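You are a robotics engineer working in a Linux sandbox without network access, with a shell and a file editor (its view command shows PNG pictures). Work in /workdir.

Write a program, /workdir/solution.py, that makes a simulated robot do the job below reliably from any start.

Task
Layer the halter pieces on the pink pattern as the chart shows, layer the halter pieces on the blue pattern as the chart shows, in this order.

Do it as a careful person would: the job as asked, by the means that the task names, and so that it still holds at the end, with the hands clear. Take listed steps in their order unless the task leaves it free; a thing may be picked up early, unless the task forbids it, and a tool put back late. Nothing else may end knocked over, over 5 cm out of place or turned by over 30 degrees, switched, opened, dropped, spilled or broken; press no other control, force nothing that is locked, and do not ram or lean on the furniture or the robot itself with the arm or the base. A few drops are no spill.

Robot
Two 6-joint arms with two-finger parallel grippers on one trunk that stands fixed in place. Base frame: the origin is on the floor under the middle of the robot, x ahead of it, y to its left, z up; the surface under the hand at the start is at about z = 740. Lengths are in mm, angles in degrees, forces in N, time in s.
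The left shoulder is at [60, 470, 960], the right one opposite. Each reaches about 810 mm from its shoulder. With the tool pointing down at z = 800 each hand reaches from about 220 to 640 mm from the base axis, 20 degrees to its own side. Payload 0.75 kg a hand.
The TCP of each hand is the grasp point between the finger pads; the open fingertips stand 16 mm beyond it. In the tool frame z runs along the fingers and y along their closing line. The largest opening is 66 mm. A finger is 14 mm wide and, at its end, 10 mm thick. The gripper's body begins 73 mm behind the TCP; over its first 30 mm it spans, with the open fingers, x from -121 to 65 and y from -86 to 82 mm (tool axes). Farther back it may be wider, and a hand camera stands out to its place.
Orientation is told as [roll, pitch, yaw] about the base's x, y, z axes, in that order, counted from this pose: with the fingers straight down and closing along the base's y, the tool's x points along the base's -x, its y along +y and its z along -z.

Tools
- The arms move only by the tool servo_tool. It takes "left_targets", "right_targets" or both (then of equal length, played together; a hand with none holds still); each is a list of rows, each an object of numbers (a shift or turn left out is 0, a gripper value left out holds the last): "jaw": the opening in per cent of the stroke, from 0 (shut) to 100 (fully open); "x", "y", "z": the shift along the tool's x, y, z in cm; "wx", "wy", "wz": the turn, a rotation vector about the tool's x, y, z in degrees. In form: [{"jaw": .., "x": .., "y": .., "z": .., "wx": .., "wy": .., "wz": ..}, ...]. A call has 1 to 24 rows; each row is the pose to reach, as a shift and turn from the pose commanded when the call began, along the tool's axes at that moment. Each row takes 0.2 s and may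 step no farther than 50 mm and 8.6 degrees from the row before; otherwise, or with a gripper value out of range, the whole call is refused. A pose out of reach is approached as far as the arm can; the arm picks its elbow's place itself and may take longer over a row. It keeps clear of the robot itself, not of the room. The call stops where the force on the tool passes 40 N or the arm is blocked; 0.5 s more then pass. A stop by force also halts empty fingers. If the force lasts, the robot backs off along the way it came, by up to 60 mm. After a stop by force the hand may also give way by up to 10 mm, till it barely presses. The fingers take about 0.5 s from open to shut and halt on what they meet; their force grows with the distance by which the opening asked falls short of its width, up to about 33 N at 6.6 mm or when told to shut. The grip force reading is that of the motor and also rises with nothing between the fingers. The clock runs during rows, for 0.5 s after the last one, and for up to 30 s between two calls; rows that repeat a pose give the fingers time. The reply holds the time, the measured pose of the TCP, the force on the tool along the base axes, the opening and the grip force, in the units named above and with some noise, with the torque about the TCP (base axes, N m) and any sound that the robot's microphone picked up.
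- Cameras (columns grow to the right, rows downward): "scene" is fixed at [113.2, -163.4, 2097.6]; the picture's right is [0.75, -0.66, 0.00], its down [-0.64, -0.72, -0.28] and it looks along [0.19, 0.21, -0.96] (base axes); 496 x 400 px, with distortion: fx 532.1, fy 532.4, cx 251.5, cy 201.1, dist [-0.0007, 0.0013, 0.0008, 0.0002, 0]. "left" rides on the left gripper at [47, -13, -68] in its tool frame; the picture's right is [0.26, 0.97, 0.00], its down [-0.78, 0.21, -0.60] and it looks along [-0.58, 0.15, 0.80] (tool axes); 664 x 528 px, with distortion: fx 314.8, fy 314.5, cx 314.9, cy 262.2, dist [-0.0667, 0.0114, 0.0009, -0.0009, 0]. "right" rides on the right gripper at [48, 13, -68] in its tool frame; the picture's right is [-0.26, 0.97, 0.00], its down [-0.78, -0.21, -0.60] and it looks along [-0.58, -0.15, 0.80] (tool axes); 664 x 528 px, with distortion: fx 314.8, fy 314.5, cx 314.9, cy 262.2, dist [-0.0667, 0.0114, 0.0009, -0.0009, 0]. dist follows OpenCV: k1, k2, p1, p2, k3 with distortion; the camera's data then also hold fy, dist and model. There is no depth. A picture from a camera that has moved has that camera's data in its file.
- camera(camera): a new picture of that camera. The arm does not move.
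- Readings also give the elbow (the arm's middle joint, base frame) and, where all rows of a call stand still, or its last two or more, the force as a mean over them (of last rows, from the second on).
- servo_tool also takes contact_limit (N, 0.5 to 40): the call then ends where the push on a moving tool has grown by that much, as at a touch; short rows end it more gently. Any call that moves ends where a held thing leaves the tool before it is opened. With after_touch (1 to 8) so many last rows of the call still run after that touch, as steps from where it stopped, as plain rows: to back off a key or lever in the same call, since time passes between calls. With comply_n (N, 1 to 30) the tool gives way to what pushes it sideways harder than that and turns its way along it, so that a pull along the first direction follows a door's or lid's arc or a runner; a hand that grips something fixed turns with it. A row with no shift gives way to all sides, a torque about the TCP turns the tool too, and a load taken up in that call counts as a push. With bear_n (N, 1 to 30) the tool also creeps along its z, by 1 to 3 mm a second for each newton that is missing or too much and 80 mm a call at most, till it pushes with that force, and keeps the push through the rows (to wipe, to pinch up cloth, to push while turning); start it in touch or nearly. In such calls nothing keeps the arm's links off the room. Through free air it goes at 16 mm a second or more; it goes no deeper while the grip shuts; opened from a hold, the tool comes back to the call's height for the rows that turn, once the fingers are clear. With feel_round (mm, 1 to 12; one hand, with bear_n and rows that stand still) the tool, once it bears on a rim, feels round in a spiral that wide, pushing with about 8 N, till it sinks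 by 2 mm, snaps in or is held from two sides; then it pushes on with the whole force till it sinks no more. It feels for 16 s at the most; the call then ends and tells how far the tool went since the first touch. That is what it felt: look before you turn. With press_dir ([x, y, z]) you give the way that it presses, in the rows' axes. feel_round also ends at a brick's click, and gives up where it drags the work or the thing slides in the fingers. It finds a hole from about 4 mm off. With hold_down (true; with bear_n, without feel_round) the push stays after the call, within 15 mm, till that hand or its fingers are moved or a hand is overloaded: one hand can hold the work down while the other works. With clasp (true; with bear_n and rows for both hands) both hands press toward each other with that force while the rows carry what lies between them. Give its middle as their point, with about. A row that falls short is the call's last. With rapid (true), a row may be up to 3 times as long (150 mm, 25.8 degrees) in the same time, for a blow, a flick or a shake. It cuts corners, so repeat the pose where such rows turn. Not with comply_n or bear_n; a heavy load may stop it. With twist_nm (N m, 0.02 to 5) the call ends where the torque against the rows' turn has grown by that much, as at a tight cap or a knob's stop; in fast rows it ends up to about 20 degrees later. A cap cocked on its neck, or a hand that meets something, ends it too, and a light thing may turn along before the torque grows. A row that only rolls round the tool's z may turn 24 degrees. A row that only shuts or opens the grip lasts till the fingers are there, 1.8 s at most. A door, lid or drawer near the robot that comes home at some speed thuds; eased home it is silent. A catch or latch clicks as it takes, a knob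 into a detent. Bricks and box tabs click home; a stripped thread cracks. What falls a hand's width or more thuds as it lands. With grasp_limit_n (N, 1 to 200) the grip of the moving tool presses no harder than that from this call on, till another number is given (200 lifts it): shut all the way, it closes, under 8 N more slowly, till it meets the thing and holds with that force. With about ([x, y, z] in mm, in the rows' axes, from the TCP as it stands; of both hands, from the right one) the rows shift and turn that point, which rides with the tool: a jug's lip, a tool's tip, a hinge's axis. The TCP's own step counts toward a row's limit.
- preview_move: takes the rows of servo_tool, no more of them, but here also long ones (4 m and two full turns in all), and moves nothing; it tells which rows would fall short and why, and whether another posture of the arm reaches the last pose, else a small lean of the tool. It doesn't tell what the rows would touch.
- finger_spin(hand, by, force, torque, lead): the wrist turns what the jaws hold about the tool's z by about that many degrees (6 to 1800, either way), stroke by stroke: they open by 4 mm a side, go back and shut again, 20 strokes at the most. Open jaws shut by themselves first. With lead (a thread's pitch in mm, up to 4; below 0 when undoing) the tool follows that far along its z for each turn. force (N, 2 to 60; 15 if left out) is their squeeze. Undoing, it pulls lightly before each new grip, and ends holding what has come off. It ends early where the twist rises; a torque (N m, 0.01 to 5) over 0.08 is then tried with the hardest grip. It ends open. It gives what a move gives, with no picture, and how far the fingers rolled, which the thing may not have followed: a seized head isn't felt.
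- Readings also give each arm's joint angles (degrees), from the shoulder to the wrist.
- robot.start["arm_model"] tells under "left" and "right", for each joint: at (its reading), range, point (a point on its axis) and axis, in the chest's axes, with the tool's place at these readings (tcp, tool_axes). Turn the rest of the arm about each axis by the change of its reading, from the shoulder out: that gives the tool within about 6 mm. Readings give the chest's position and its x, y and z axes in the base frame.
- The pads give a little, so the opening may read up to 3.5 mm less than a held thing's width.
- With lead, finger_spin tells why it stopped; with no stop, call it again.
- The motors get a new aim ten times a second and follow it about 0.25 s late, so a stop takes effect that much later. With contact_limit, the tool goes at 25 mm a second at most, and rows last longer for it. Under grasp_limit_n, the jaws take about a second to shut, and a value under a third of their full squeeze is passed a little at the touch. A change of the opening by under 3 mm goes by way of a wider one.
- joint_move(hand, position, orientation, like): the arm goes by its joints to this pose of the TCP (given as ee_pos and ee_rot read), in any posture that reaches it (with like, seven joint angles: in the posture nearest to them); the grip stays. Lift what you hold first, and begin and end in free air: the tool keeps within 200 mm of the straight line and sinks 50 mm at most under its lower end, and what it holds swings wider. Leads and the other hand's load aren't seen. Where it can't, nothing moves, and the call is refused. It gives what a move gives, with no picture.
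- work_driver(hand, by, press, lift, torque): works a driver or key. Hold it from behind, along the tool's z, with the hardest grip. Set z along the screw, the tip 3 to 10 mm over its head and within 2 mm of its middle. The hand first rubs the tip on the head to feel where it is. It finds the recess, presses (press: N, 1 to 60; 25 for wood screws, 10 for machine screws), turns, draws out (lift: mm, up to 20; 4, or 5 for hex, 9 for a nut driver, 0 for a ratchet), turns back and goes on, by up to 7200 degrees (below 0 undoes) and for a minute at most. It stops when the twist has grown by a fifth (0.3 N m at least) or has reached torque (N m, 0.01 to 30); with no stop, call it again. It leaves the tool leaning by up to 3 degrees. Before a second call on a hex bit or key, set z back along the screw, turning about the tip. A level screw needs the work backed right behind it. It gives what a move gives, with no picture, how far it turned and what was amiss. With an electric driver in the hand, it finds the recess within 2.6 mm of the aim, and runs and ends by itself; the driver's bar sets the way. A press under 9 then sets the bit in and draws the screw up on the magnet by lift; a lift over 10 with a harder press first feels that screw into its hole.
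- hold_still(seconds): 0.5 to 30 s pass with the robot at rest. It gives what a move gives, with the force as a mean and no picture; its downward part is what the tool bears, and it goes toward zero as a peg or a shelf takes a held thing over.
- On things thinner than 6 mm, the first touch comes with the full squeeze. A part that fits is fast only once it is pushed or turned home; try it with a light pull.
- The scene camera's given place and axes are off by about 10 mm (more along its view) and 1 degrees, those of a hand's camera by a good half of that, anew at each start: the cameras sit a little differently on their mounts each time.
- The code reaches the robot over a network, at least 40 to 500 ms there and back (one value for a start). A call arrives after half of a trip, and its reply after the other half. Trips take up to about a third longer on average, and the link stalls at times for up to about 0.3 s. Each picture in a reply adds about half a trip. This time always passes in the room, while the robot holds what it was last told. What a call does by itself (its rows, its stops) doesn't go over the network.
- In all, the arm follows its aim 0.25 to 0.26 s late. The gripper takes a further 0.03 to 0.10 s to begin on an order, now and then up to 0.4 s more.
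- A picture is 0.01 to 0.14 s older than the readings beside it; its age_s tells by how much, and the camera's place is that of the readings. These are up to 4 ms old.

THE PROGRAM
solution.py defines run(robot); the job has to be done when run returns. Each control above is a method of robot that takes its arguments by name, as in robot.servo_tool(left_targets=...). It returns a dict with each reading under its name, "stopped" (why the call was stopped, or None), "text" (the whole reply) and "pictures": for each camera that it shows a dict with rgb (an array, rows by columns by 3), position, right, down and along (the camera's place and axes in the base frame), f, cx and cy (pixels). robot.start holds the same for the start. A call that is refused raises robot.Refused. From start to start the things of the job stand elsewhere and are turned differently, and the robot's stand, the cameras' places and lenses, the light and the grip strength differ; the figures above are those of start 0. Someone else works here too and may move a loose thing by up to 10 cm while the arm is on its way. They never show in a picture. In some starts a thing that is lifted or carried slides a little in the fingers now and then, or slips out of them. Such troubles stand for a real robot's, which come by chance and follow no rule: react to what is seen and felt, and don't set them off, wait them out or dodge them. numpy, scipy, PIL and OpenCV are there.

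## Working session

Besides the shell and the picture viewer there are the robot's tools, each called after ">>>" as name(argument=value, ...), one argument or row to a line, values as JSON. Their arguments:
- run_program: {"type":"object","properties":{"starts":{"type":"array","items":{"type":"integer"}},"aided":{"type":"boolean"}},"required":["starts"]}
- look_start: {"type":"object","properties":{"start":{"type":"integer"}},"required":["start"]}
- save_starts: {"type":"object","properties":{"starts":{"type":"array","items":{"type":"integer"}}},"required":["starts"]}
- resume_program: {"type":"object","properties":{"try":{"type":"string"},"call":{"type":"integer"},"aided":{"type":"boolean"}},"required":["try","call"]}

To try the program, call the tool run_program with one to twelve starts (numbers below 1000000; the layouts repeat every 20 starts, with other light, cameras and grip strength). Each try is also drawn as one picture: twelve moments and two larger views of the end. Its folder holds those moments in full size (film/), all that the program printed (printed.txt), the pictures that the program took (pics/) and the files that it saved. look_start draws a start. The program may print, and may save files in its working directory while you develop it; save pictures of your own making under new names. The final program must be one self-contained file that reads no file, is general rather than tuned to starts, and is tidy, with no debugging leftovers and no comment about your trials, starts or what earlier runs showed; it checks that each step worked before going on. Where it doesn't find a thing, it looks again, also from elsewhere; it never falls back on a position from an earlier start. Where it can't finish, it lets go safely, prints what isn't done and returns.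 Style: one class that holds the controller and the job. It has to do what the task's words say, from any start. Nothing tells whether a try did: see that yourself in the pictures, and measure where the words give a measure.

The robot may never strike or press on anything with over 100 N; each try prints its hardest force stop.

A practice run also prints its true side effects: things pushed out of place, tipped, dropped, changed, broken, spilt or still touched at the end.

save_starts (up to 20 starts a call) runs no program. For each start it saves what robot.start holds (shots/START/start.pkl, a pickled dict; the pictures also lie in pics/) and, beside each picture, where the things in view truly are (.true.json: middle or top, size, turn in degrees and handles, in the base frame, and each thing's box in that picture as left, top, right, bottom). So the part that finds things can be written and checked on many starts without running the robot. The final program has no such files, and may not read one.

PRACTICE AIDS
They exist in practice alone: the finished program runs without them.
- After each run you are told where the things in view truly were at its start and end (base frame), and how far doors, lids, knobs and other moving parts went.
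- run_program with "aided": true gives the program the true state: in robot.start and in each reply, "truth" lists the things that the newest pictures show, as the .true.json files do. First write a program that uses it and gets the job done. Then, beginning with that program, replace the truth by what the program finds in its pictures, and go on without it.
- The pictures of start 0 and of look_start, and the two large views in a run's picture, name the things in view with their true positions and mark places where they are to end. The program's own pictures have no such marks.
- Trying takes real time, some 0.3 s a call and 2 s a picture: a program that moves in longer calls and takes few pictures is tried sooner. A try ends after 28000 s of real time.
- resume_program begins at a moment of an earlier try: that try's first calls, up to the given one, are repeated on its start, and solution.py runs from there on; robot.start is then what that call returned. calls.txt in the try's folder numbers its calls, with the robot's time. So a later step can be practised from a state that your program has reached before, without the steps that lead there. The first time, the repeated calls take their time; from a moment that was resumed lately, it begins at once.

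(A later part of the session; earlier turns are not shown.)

```bash
cd /workdir; sed -n 1,330p dev/p1.py
```

```text
"""Layers the halter pieces on the pink pattern and then on the blue one.

Lengths are in mm and angles in radians. A hand's pose is the middle between its fingertips with the tool's
axes. Places are told in the frame of the cutting mat's grid, which lies close to the robot's base frame.
"""
import itertools
from types import SimpleNamespace

import cv2
import numpy as np
from scipy import ndimage
from scipy.spatial.transform import Rotation

HANDS = ("left", "right")
PATTERNS = ("pink", "blue")
LAYERS = ("gold", "mesh", "lining", "cup")
JOINTS = [0, 1, 3, 4, 5, 6]
UP = np.array([0.0, 0.0, 1.0])
DOWNWARD = np.diag([-1.0, 1.0, -1.0])
STROKE = 66.0
TIP = np.array([3.8, 0.0, 16.0])
WRIST, REACH = 216.0, 583.0  # from the fingertips to the wrist, and from there to the shoulder at most
LINK = 304.0  # the length of the upper arm, and of the forearm
WRIST_TURN = np.radians(168)
STANCES = np.radians(sorted(itertools.product((0, 8, -8, 16, -16), range(24, -40, -6)),
                            key=lambda stance: 1.3 * abs(stance[0]) + abs(stance[1])))
FRICTION = np.radians([[-0.15, -1.4, -0.4, -0.17, -0.35, -0.25], [0.15, 0.95, 0.4, 0.17, 0.35, 0.25]])

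# Silhouette of a fingertip, from the middle of its end: pairs of points along three edges.
FINGER_EDGES = np.array([[[3.5, 0, 0], [-3.5, 0, 0]], [[-5.4, 0.1, -1.2], [-15.4, 2.8, -30]],
                         [[11.2, 14.4, -30], [5.2, 2.4, -1.2]]])

MAT_Z = 749.0
CARRY_Z = 935.0
PARKING = np.array([330.0, 420.0, 960.0])
STAND_X, STAND_Z = 160.0, 818.0  # the front edge and the top of the robot's own stand
STAND_Y = 295.0  # how far to the side a piece can lie on the stand, clear of the arms' feet
GRID = np.array([19.95, 19.96])

# Half of a cloth piece's outline, from the apex round to the middle of the base.
HALF_OUTLINE = np.array([[75, 0], [71.6, 5], [66.4, 10], [53.4, 20], [38.3, 30], [21.1, 40], [2.2, 50],
                         [-19.3, 60], [-31.7, 65], [-46.3, 70], [-54.6, 72], [-63, 73], [-64.8, 70],
                         [-67.1, 65], [-68.7, 60], [-70.8, 50], [-72.3, 40], [-74.1, 20], [-74.8, 0]])
OUTLINE = np.vstack([HALF_OUTLINE, HALF_OUTLINE[-2:0:-1] * [1, -1]])
APEX = np.array([75.0, 0.0])
CENTROID = np.array([-17.0, 0.0])
AXLE = np.array([-45.0, 0.0])  # the point of a dragged piece that doesn't slide sideways
CLOTH_THICKNESS = 1.4

# Poses within a piece that put the apex, the left corner or the right corner (index -1) in the apex's place.
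CORNERS = np.array([[0.0, 0.0, 0.0], [-23.0, 9.5, 2.133], [-23.0, -9.5, -2.133]])
PATTERN_Z = MAT_Z + 4

# The hand's height and lean in a tow, and its lead over the piece's middle; the same when a piece is turned over.
TOW_HEIGHT, TOW_LEAN, TOW_LEAD = 42.0, np.radians(30), 50.0
FLIP_HEIGHT, FLIP_LEAN, FLIP_LEAD = 60.0, np.radians(20), 38.0
TOW_LAG, TOW_SKEW = 1.7, np.radians(2.5)  # how far a piece towed straight by a base corner stays behind, and askew
FLIP_GAIN = 19.0  # how far beyond its former base a turned piece comes to lie
FAIR_TOW = 150.0  # the cost up to which a tow needs no other one before it
LAY_HEIGHT = 9.0
PARALLAX = 0.9  # how much farther from the watching camera a piece looks than it lies
FINGER_ROOM = APEX + [[x, y] for x in (-12, -2) for y in (-34, -24, 24, 34)]

# Logarithms of colours against the mat's: red less green, blue less green, green; and the speckle.
TONES = {"mat": (0.0, 0.0, 0.0, 0.02), "glitter": (0.39, -0.15, 0.3, 0.03), "plain": (0.41, -0.43, -0.04, 0.005),
         "mesh": (0.31, 0.09, 0.58, 0.003), "lining": (0.48, -0.04, 0.21, 0.004), "cup": (0.32, 0.12, -0.58, 0.01),
         "pink": (0.68, 0.26, 0.16, 0.004), "blue": (0.02, 0.35, 0.29, 0.004)}
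TONE_SPREAD = np.array([0.06, 0.06, 0.3, 0.012])
FACES = {"gold": ("glitter", "plain"), "mesh": ("mesh",), "lining": ("lining",), "cup": ("cup",),
         "pink": ("pink",), "blue": ("blue",)}
SIZES = {"gold": 1.0, "mesh": 1.0, "lining": 1.0, "cup": 0.722, "pink": 1.067, "blue": 1.067}

# The plan is a picture of the work area from above.
PLAN_CORNER, PLAN_CELL, PLAN_SHAPE = np.array([130.0, -700.0]), 2.0, (300, 700)


def rotation(vector):
    return Rotation.from_rotvec(vector).as_matrix()


def rotvec(matrix):
    return Rotation.from_matrix(matrix).as_rotvec()


def unit(v):
    return v / np.linalg.norm(v, axis=-1, keepdims=True)


def wrap(value, period=2 * np.pi):
    return (value + period / 2) % period - period / 2


def turned(points, angle):
    c, s = np.cos(angle), np.sin(angle)
    return np.asarray(points) @ np.array([[c, s], [-s, c]])


def placed(points, pose):
    return turned(points, pose[2]) + pose[:2]


def within(points, pose):
    return turned(np.asarray(points) - pose[:2], -pose[2])


def joined(pose, part):
    return np.r_[placed(part[:2], pose), pose[2] + part[2]]


def inverse(pose):
    return np.r_[-turned(pose[:2], -pose[2]), -pose[2]]


def along(points, poses):
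    """Points of a piece in each of its poses."""
    cos, sin, (x, y) = np.cos(poses[:, 2:]), np.sin(poses[:, 2:]), points.T
    return np.stack([cos * x - sin * y, sin * x + cos * y], -1) + poses[:, None, :2]


def trailing(axles, headings):
    """The poses of a piece from the places of its axle."""
    return np.column_stack([axles - AXLE[0] * np.column_stack([np.cos(headings), np.sin(headings)]), headings])


def slack(height):
    """How far a corner comes back toward the piece when it is lifted."""
    return np.interp(height, [10, 25, 50, 60, 80, 100], [0, 5, 21, 30, 48, 67])


def raised(points, z):
    points = np.asarray(points, float)
    return np.concatenate([points, np.broadcast_to(z, points.shape[:-1])[..., None]], -1)


def tool_axes(yaw, tilt=0.0):
    """Fingers down, turned about the vertical, then tilted about their closing line."""
    return rotation(UP * yaw) @ rotation([0, tilt, 0]) @ DOWNWARD


def camera_axes(picture):
    u, _, v = np.linalg.svd(np.column_stack([picture["right"], picture["down"], picture["along"]]))
    return u @ v


def project(picture, place, axes, points):
    """Pixels of points; those outside the lens's field fall far off the picture."""
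    local = (points - place) @ axes
    depth = np.maximum(local[..., 2], 1e-3)
    x, y = local[..., 0] / depth, local[..., 1] / depth
    k1, k2, p1, p2, k3 = picture.get("dist", np.zeros(5))
    r2 = np.minimum(x * x + y * y, 4.0)
    radial = 1 + r2 * (k1 + r2 * (k2 + r2 * k3))
    u = picture["f"] * (x * radial + 2 * p1 * x * y + p2 * (r2 + 2 * x * x)) + picture["cx"]
    v = picture.get("fy", picture["f"]) * (y * radial + p1 * (r2 + 2 * y * y) + 2 * p2 * x * y) + picture["cy"]
    return np.where((r2 < 4.0)[..., None], np.stack([u, v], -1), -1e3)


def rays(picture, pixels):
    lens = np.array([[picture["f"], 0, picture["cx"]], [0, picture.get("fy", picture["f"]), picture["cy"]], [0, 0, 1]])
    flat = cv2.undistortPointsIter(np.asarray(pixels, float).reshape(-1, 1, 2), lens,
                                   np.asarray(picture.get("dist", np.zeros(5)), float), None, None, (3, 20, 1e-9))
    return raised(flat.reshape(-1, 2), 1.0)


def sample(image, pixels):
    flat = pixels.reshape(pixels.shape[0], -1, 2).astype(np.float32)
    values = cv2.remap(image, flat[..., 0], flat[..., 1], cv2.INTER_LINEAR)
    return values.reshape(pixels.shape[:-1] + image.shape[2:])


def rim(outline, count):
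    """Evenly spaced points on a closed outline, with their outward normals."""
    closed = np.vstack([outline, outline[:1]])
    run = np.r_[0, np.cumsum(np.linalg.norm(np.diff(closed, axis=0), axis=1))]
    at = (np.arange(count) + 0.5) * run[-1] / count
    side = np.searchsorted(run, at) - 1
    along = unit(closed[side + 1] - closed[side])
    return closed[side] + along * (at - run[side])[:, None], np.column_stack([along[:, 1], -along[:, 0]])


TIPS = along(APEX[None], CORNERS)[:, 0]
BODY = np.vstack([rim(OUTLINE, 30)[0], rim((OUTLINE + CENTROID) / 2, 15)[0]])


class GiveUp(Exception):
    """A step cannot be done."""


class Dropped(GiveUp):
    """What was held has left the fingers."""


class HalterJob:
    def __init__(self, robot):
        self.robot = robot
        self.state = robot.start
        self.arms = {hand: self.describe_arm(hand) for hand in HANDS}
        self.grid_origin = None
        self.cells = PLAN_CORNER + PLAN_CELL * np.stack(np.indices(PLAN_SHAPE), -1)
        self.plan = np.full(PLAN_SHAPE, -1)
        self.plan_worth = np.zeros(PLAN_SHAPE)
        self.stacks = {}
        self.just_swept = False
        self.failed_grips = []

    # ---------------------------------------------------------------- kinematics

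    def describe_arm(self, hand):
        model, chest = self.state["arm_model"][hand], np.array(self.state["chest position"])
        picture = self.state["pictures"][hand]
        tcp, axes = self.read_pose(hand)
        u, _, v = np.linalg.svd(np.array(model["tool_axes"]).T)
        arm = SimpleNamespace(
            name=hand, home=np.radians(model["at"])[JOINTS], limits=np.radians(model["range"] + np.array([2, -2]))[JOINTS],
            points=np.array(model["point"])[JOINTS] + chest, pivots=unit(np.array(model["axis"])[JOINTS]),
            tcp=np.array(model["tcp"]) + chest, axes=u @ v, side=1.0 if hand == "left" else -1.0,
            mount=axes.T @ (picture["position"] - tcp), mount_axes=axes.T @ camera_axes(picture),
            errors=np.zeros(24), expected=np.zeros(24), sightings=[], tip=TIP.copy(),
            band=FRICTION.copy(), slide=np.full(6, 0.5),
            command=(tcp, axes), jaw=STROKE, turn=np.zeros(3), mat=np.array([86.0, 114.0, 100.0]), load=None)
        arm.q = arm.aim = arm.home
        return arm

    def read_pose(self, hand):
        turn = Rotation.from_euler("xyz", self.state[hand + "_ee_rot"], degrees=True).as_matrix()
        return np.array(self.state[hand + "_ee_pos"], float), turn @ DOWNWARD

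    @staticmethod
    def chain(arm, q):
        """The TCP, the tool's axes, and the joints' axes and places, as the robot itself reckons them."""
        axes, shift, pivots, points = np.eye(3), np.zeros(3), np.empty((6, 3)), np.empty((6, 3))
        for i, turn in enumerate(rotation(arm.pivots * (q - arm.home)[:, None])):
            pivots[i], points[i] = axes @ arm.pivots[i], axes @ arm.points[i] + shift
            axes = axes @ turn
            shift = points[i] - axes @ arm.points[i]
        return axes @ arm.tcp + shift, axes @ arm.axes, pivots, points

    def true_chain(self, arm, q):
        """The same with the arm's errors: joint offsets, sag, and the turn and shift of its foot."""
        tcp, _, pivots, points = self.chain(arm, q)
        load = np.cross(pivots, tcp - points)[:, 2] / 400
        tcp, axes, pivots, points = self.chain(arm, q + arm.errors[:6] + arm.errors[6:12] * load)
        turn, foot = rotation(arm.errors[12:15]), arm.points[1]
        shift = foot + arm.errors[15:18] - turn @ foot
        return turn @ tcp + shift, turn @ axes, pivots @ turn.T, points @ turn.T + shift, load

    def tip_pose(self, arm, q=None):
        tcp, axes = self.true_chain(arm, arm.q if q is None else q)[:2]
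        return tcp + axes @ (arm.tip + arm.errors[21:] - arm.expected[21:]), axes

    def camera_pose(self, arm, q):
        tcp, axes = self.true_chain(arm, q)[:2]
        return tcp + axes @ (arm.mount + arm.errors[21:]), axes @ rotation(arm.errors[18:21]) @ arm.mount_axes

    def solve(self, arm, place, axes, seed, as_read=False):
        """Joint readings for a pose of the fingertips, or of the TCP as read; and how far they miss it."""
        q, limits = seed.copy(), arm.limits + [[-np.inf, np.inf] if as_read else [0, 0]]
        beyond = limits + np.outer(np.arange(6) == 5, [-1.2, 1.2])  # at the last joint's stop the hand may stay askew
        for _ in range(40):
            at, now, pivots, points = (self.chain if as_read else self.true_chain)(arm, q)[:4]
            if not as_read:
                at = at + now @ (arm.tip + arm.errors[21:] - arm.expected[21:])
            miss = np.r_[place - at, 200 * rotvec(axes @ now.T)]
            if np.linalg.norm(miss) < 0.02:
                break
            jacobian = np.vstack([np.cross(pivots, at - points).T, 200 * pivots.T])
            step = np.linalg.solve(jacobian.T @ jacobian + 9 * np.eye(6), jacobian.T @ miss)
            q = np.clip(q + step / max(1, np.abs(step).max() / 0.4), *beyond.T)
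        return np.clip(q, *limits.T), np.linalg.norm(miss)

    # ---------------------------------------------------------------- motion

    def note(self, reply):
        self.state = reply
        for arm in self.arms.values():
            seed = np.radians(reply[arm.name + "_joint angles"])[JOINTS]
            arm.q = self.solve(arm, *self.read_pose(arm.name), seed, as_read=True)[0]

    @staticmethod
    def row(command, place, turn, jaw):
        tcp, axes = command
        values = np.r_[axes.T @ (place - tcp) / 10, np.degrees(rotvec(axes.T @ turn)), 100 * jaw / STROKE]
        return dict(zip(("x", "y", "z", "wx", "wy", "wz", "jaw"), values.tolist()))

    def send(self, arm, poses, **options):
        """Plays (TCP, axes, opening) rows as the robot reckons them; returns why it stopped, if it did."""
        rows, (tcp, axes) = [], arm.command
        for place, turn, jaw in poses:
            spin = rotvec(axes.T @ turn)
            parts = int(max(np.linalg.norm(place - tcp) / 48, np.linalg.norm(spin) / np.radians(8.3))) + 1
            rows += [(tcp + (place - tcp) * k / parts, axes @ rotation(spin * k / parts), jaw)
                     for k in range(1, parts + 1)]
            tcp, axes = place, turn
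        for first in range(0, len(rows), 24):
            part = rows[first:first + 24]
            targets = [self.row(arm.command, *pose) for pose in part]
            self.note(self.robot.servo_tool(**{arm.name + "_targets": targets}, **options))
            arm.command, arm.jaw = part[-1][:2], part[-1][2]
            stopped = self.state["stopped"] or ("out of reach" in self.state["text"] and "the pose is out of reach")
            if stopped:
                self.start_afresh(arm)
                return stopped
        return None

    def start_afresh(self, arm):
        """After a stop the robot takes the measured pose for the commanded one."""
        arm.command, arm.aim, arm.slide = self.read_pose(arm.name), arm.q, np.full(6, 0.5)

    def led(self, arm):
        """The pose to command: each joint's aim is led by its friction, toward the way it last moved."""
        return self.chain(arm, arm.aim + arm.band[0] + arm.slide * (arm.band[1] - arm.band[0]))[:2]

    @staticmethod
    def learn_friction(arm):
        short = arm.aim - arm.q
        share = np.where(arm.slide == 1, [[0.4], [1]], np.where(arm.slide == 0, [[1], [0.4]], 0.4))
        band = np.clip(arm.band + share * short, -0.07, 0.07)
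        width = np.clip(band[1] - band[0], 0.4 * np.ptp(FRICTION, axis=0), 3 * np.ptp(FRICTION, axis=0))
        held = band[0] + arm.slide * (band[1] - band[0])
        arm.band = np.array([held - arm.slide * width, held + (1 - arm.slide) * width])

    def follow(self, arm, poses, jaw=None, rest=1, touching=False, **options):
        """Runs the fingertips through poses, a row each."""
        aims, rows = [arm.aim], []
        for place, axes in poses:
            q, miss = self.solve(arm, place, axes, aims[-1])
            if miss > 3:
                raise GiveUp(f"the {arm.name} hand cannot reach {np.round(place)}")
            aims.append(q)
        for q in aims[1:]:
```

```bash
cd /workdir; sed -n 331,590p dev/p1.py
```

```text
            arm.slide = np.clip(arm.slide + 3 * (q - arm.aim) / (arm.band[1] - arm.band[0]), 0, 1)
            arm.aim = q
            rows.append((*self.led(arm), arm.jaw if jaw is None else jaw))
        stopped = self.send(arm, rows + rows[-1:] * rest, **options)
        if rest and not touching and not stopped:
            self.learn_friction(arm)
        return stopped

    @staticmethod
    def line(start, end, step=35.0, turn=0.12):
        spin = rotvec(start[1].T @ end[1])
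        count = int(max(np.linalg.norm(end[0] - start[0]) / step, np.linalg.norm(spin) / turn)) + 1
        return [(start[0] + (end[0] - start[0]) * k / count, start[1] @ rotation(spin * k / count))
                for k in range(1, count + 1)]

    def aimed(self, arm):
        return self.tip_pose(arm, arm.aim)

    def move(self, arm, place, axes=None, step=35.0, **options):
        start = self.aimed(arm)
        end = np.asarray(place, float), start[1] if axes is None else axes
        return self.follow(arm, self.line(start, end, step), **options)

    def nudge(self, arm, way):
        """A short step of the aim, with the joints' friction overcome at once. Returns where the fingertips get to."""
        place, axes = self.aimed(arm)
        step = self.solve(arm, place + way, axes, arm.aim)[0] - arm.aim
        arm.slide = np.where(np.abs(step) > 0.05 * np.abs(step).max(), step > 0, arm.slide).astype(float)
        arm.aim = arm.aim + step
        stopped = self.send(arm, [(*self.led(arm), arm.jaw)])
        if stopped:
            raise GiveUp(f"the {arm.name} hand was stopped: {stopped[:90]}")
        return self.tip_pose(arm)[0]

    def settle(self, arm, near=0.8, tries=4):
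        """Urges on each joint that friction holds short of its aim."""
        for _ in range(tries):
            if np.linalg.norm(self.tip_pose(arm)[0] - self.aimed(arm)[0]) < near:
                break
            short = arm.aim - arm.q
            arm.slide = np.where(np.abs(short) > np.radians(0.07), short > 0, arm.slide).astype(float)
            self.send(arm, [(*self.led(arm), arm.jaw)] * 2)
            self.learn_friction(arm)

    @staticmethod
    def outward(arm, point):
        """The distance and the bearing of a point from an arm's shoulder, seen from above."""
        x, y = np.asarray(point)[:2] - arm.points[1, :2]
        return np.hypot(x, y), np.arctan2(y, x)

    def leaned(self, arm, place, yaw=0.0, pitch=0.0, roll=0.0):
        """The tool's axes, leaned as far as the reach demands, or the other way as far as keeps the wrist bent."""
        axes = rotation([roll, 0, 0]) @ tool_axes(yaw, pitch)
        hinge = np.cross(UP, unit((arm.points[1] - place) * [1, 1, 0]))
        for _ in range(55):
            wrist = place - WRIST * axes[:, 2] - arm.points[1]
            stretch, radial = np.linalg.norm(wrist), unit(wrist[:2])
            forearm = np.arcsin(wrist[2] / stretch) - np.arccos(min(stretch, REACH) / (2 * LINK))
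            if stretch < REACH and forearm - np.arctan2(axes[2, 2], axes[:2, 2] @ radial) > np.radians(7):
                return axes
            axes = rotation(hinge * np.radians(1 if stretch >= REACH else -1)) @ axes
        raise GiveUp(f"the {arm.name} hand cannot reach {np.round(place)}")

    def travel(self, arm, *stops, step=30.0, **options):
        """Goes through stops of (x, y, z, yaw, pitch, roll); angles left out are 0."""
        way = np.r_[self.aimed(arm)[0], arm.turn][None]
        for stop in stops:
            stop = np.r_[stop, np.zeros(6 - len(stop))]
            count = int(max(np.linalg.norm((stop - way[-1])[:3]) / step, np.abs(stop - way[-1])[3:].max() / 0.12)) + 1
            way = np.vstack([way, np.linspace(way[-1], stop, count + 1)[1:]])
        for _ in range(2):
            stopped = self.follow(arm, [(row[:3], self.leaned(arm, row[:3], *row[3:])) for row in way[1:]], **options)
            reached = np.linalg.norm(way[:-1, :3] - self.tip_pose(arm)[0], axis=1).argmin() if stopped else -1
            arm.turn, way = way[reached, 3:], way[reached:]
            if arm.load and self.state[arm.name + "_opening"] < 0.6:
                raise Dropped(f"the {arm.load} piece slipped from the fingers")
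            if not stopped:
                return
        raise GiveUp(f"the {arm.name} hand was stopped: {stopped[:90]}")

    def cross(self, arm, stop, **options):
        """Rises first, and goes to a stop over everything on the table."""
        place = self.aimed(arm)[0]
        rise = [np.r_[max(place[0], STAND_X + 60), place[1], 860, arm.turn]] if place[2] < 850 else []
        self.travel(arm, *rise, stop, **options)

    def park(self, arm):
        if np.linalg.norm(self.aimed(arm)[0] - PARKING * [1, arm.side, 1]) > 5:
            self.cross(arm, PARKING * [1, arm.side, 1], step=45, rest=0)

    def unwind(self, arm):
        """Takes an arm that finds no straight way out of its posture to its parking place by the joints."""
        place = PARKING * [1, arm.side, 1]
        self.note(self.robot.joint_move(hand=arm.name, position=place.tolist(), orientation=[0, 0, 0],
                                        like=[0, 0, 0, 90, 0, 90, 0]))
        self.start_afresh(arm)
        arm.turn = np.zeros(3)
        if not self.state["stopped"]:
            arm.command = place, DOWNWARD

    def other(self, arm):
        return self.arms[HANDS[arm.side > 0]]

    def grip(self, arm, opening, **options):
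        self.note(self.robot.servo_tool(**{arm.name + "_targets": [{"jaw": 100 * opening / STROKE}]}, **options))
        arm.jaw = opening
        if self.state["stopped"]:
            self.start_afresh(arm)

    # ---------------------------------------------------------------- calibration

    def take_picture(self, arm):
        """A hand's picture. The arm may still be settling, so its joints are reckoned anew from the picture's data."""
        picture = self.robot.camera(camera=arm.name)["pictures"][arm.name]
        axes = camera_axes(picture) @ arm.mount_axes.T
        arm.q = self.solve(arm, picture["position"] - axes @ arm.mount, axes, arm.q, as_read=True)[0]
        return picture

    def look(self, arm, learn=True):
        return self.register(arm, self.take_picture(arm), learn)

    def register(self, arm, picture, learn=True):
        """A view with the camera's true pose, as the mat's grid tells it. From that the arm's errors are learnt."""
        place, axes = self.camera_pose(arm, arm.q)
        found = self.fit_grid(picture, place, axes, sure=len(arm.sightings) >= 3)
        if found is not None:
            axes, height, node = found
            if self.grid_origin is None:
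                self.grid_origin = place[:2] + node
            place = np.r_[place[:2] + wrap(self.grid_origin - place[:2] - node, GRID), MAT_Z + height]
            if learn:
                arm.sightings.append((arm.q, place, axes))
                self.calibrate(arm)
        return self.view_of(arm, picture, place, axes)

    def calibrate(self, arm):
        spread = np.r_[np.radians([0.6, 0.5, 0.5, 3, 3, 3]), np.radians([0.4] * 6), np.radians([0.3] * 3), [6, 6, 3],
                       np.radians([0.4] * 3), [1.5] * 3]
        scale = np.r_[[1 / 0.3] * 3, [1 / np.radians(0.06)] * 3]
        for _ in range(3):
            normal, pull = np.diag(spread ** -2.0), (arm.expected - arm.errors) / spread ** 2
            for q, place, axes in arm.sightings[:6] + arm.sightings[6:][-24:]:
                _, tool, pivots, points, load = self.true_chain(arm, q)
                at, now = self.camera_pose(arm, q)
                joints = np.vstack([np.cross(pivots, at - points).T, pivots.T])
                foot = np.vstack([np.cross(np.eye(3), at - points[1]).T, np.eye(3)])
                zero = np.zeros((3, 3))
                jacobian = np.hstack([joints, joints * load, foot, np.eye(6, 3), np.block([[zero, tool], [tool, zero]])])
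                jacobian *= scale[:, None]
                miss = np.r_[place - at, rotvec(axes @ now.T)] * scale
                weight = 1 / np.sqrt(1 + miss @ miss / 50)
                normal += weight * jacobian.T @ jacobian
                pull += weight * jacobian.T @ miss
            arm.errors = arm.errors + np.linalg.solve(normal, pull)

    @staticmethod
    def mat_mask(rgb):
        red, green, blue = cv2.split(cv2.GaussianBlur(rgb.astype(np.float32), (0, 0), 1.5) + 4)
        return (green > 1.12 * red) & (green > 0.97 * blue) & (green > 35)

    def grid_lines(self, rgb):
        """Pixels on thin bright lines of the mat, with the lines' directions and strengths."""
        mat = cv2.erode(self.mat_mask(rgb).astype(np.uint8), np.ones((7, 7), np.uint8)) > 0
        light = cv2.GaussianBlur(np.log(rgb.astype(np.float32).sum(2) + 30), (0, 0), 1.2)
        gx, gy = cv2.Sobel(light, -1, 1, 0) / 8, cv2.Sobel(light, -1, 0, 1) / 8
        xx, yy, xy = (cv2.Sobel(light, -1, *order) / 4 for order in ((2, 0), (0, 2), (1, 1)))
        a, b = (yy - xx) / 2, -xy
        strength = np.hypot(a, b) - (xx + yy) / 2
        across = np.arctan2(b, a) / 2
        offset = (gx * np.cos(across) + gy * np.sin(across)) / np.maximum(strength, 1e-6)
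        ridge = mat & (xx + yy < 0) & (strength > 0.002)
        mean_a, mean_b, total = (cv2.GaussianBlur(v * strength * ridge, (0, 0), 2.5) for v in (a, b, np.hypot(a, b)))
        straight = np.hypot(mean_a, mean_b) / (total + 1e-12)
        v, u = np.nonzero(ridge & (np.abs(offset) < 0.6) & (straight > 0.7))
        best = np.argsort(-(strength * straight)[v, u])[:5000]
        v, u = v[best], u[best]
        pixels = np.column_stack([u + offset[v, u] * np.cos(across[v, u]), v + offset[v, u] * np.sin(across[v, u])])
        angle = np.arctan2(mean_b[v, u], mean_a[v, u]) / 2
        return pixels, np.column_stack([-np.sin(angle), np.cos(angle)]), strength[v, u]

    def fit_grid(self, picture, place, axes, sure):
        """The camera's axes, its height and the way to a grid node under it, or None without a clear grid."""
        pixels, along, strength = self.grid_lines(picture["rgb"])
        if len(pixels) < 400:
            return None
        sight = unit(rays(picture, pixels))
        planes = unit(np.cross(sight, rays(picture, pixels + along)))
        near = (sight @ axes[2]) < -0.45
        if near.sum() < 400:
            return None
        sight, planes = sight[near], planes[near]
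        trust = np.minimum(strength[near] / np.percentile(strength[near], 70), 1)
        each = np.arange(len(sight))

        # Each line's plane of sight holds one of the grid's two directions.
        askew = np.abs((planes @ axes.T)[:, :2]) / np.sqrt(np.maximum(1 - (sight @ axes.T)[:, :2] ** 2, 0.05))
        across = 1 - askew.argmin(1)
        trust = trust * (askew.min(1) < (0.15 if sure else 0.25))

        # Under the right turn and height the lines fall evenly spaced; their phase gives the node.
        span, few = np.radians([0] if sure else np.arange(-7.5, 8, 1.25)), np.nonzero(trust)[0][::1 if sure else 5]
        heights = place[2] - MAT_Z + np.arange(-6, 7) * (0.5 if sure else 2.0)
        members, best = np.eye(2, dtype=np.float32)[across[few]] * trust[few, None].astype(np.float32), -1
        for turn in rotation(np.stack(np.meshgrid(span, span, span), -1).reshape(-1, 3)) @ axes:
            seen = sight[few] @ turn.T
            slope = seen[np.arange(len(few)), across[few]] / -seen[:, 2] / GRID[across[few]]
            phase = np.outer(2 * np.pi * heights, slope).astype(np.float32)
            sums = np.cos(phase) @ members + 1j * (np.sin(phase) @ members)
            score = np.abs(sums).sum(1)
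            if score.max() > best:
                best, axes, height = score.max(), turn, heights[score.argmax()]
                node = np.angle(sums[score.argmax()]) / (2 * np.pi) * GRID

        for width in (4, 3, 2, 1.5, 1, 0.8, 0.8, 0.8):
            seen = sight @ axes.T
            hit = seen * (height / -seen[:, 2:])
            slant = np.eye(3)[across] + np.outer(hit[each, across] / height, UP)
            pixel = np.linalg.norm((slant @ axes)[:, :2], axis=1) * (hit @ axes[:, 2]) / picture["f"]
            miss = wrap(hit[each, across] - node[across], GRID[across]) / pixel
            jacobian = np.column_stack([np.cross(hit, slant), slant[:, 2], -np.eye(2)[across]]) / pixel[:, None]
            weight = trust / (1 + (miss / width) ** 2) ** 2
            normal = jacobian.T * weight @ jacobian + 1e-3 * np.eye(6)
            step = -np.linalg.solve(normal, jacobian.T * weight @ miss)
            axes, height, node = rotation(step[:3]) @ axes, height + step[3], node + step[4:]
        doubt = np.sqrt(np.diag(np.linalg.inv(normal)))
        if trust[np.abs(miss) < 1].sum() < 0.6 * trust.sum() or doubt[3:].max() > 0.7:
            return None
        return axes, height, node

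    def find_fingertips(self, arm, picture, opening):
        """Fits the fingertips' silhouettes, which tells how the camera sits on its mount; returns the fit's share."""
        steps = [np.linspace(0, 1, n)[:, None] for n in (6, 20, 20)]
        half = np.vstack([a + (b - a) * t for (a, b), t in zip(FINGER_EDGES, steps)]) + [0, opening / 2, 0]
        runs = np.vstack([np.tile(unit(b - a), (len(t), 1)) for (a, b), t in zip(FINGER_EDGES, steps)])
        points, runs = np.vstack([half, half * [1, -1, 1]]) + TIP, np.vstack([runs, runs * [-1, 1, -1]])

        def seen(shift, where=points):
            return project(picture, arm.mount + shift, arm.mount_axes, where)

        def normals_at(shift):
            along = unit(seen(shift, points + runs) - seen(shift))
            return np.column_stack([-along[:, 1], along[:, 0]])

        light = cv2.GaussianBlur(picture["rgb"].max(2).astype(np.float32), (0, 0), 0.9)
        shifts = np.stack(np.meshgrid(*[np.arange(-20, 21, 1.33)] * 3), -1).reshape(-1, 1, 3)
        pixels, normals, level = seen(shifts), normals_at(np.zeros(3)), np.log(light + 15)
        contrast = sample(level, pixels + 3.5 * normals) - sample(level, pixels - 3.5 * normals)
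        shift = shifts[np.argmax(np.clip(contrast, -0.4, 0.4).mean(1)), 0]
        for span in (5, 3, 2, 2):
            pixels, normals, t = seen(shift), normals_at(shift), np.arange(-span, span, 0.1)
            probe = pixels[:, None] + t[:, None] * normals[:, None]
            rise = sample(light, probe + 0.7 * normals[:, None]) - sample(light, probe - 0.7 * normals[:, None])
            miss = t[rise.argmax(1)]
            weight = np.clip(rise.max(1) / 10, 0, 1) / (1 + (2 * miss / span) ** 2) ** 2
            jacobian = np.column_stack([((seen(shift + d) - pixels) * normals).sum(1) for d in np.eye(3)])
            shift = shift + np.linalg.solve(jacobian.T * weight @ jacobian + np.eye(3), jacobian.T * weight @ miss)
        arm.errors[21:] = arm.expected[21:] = shift
        return np.mean((np.abs(miss) < 1.2) & (rise.max(1) > 2))
```

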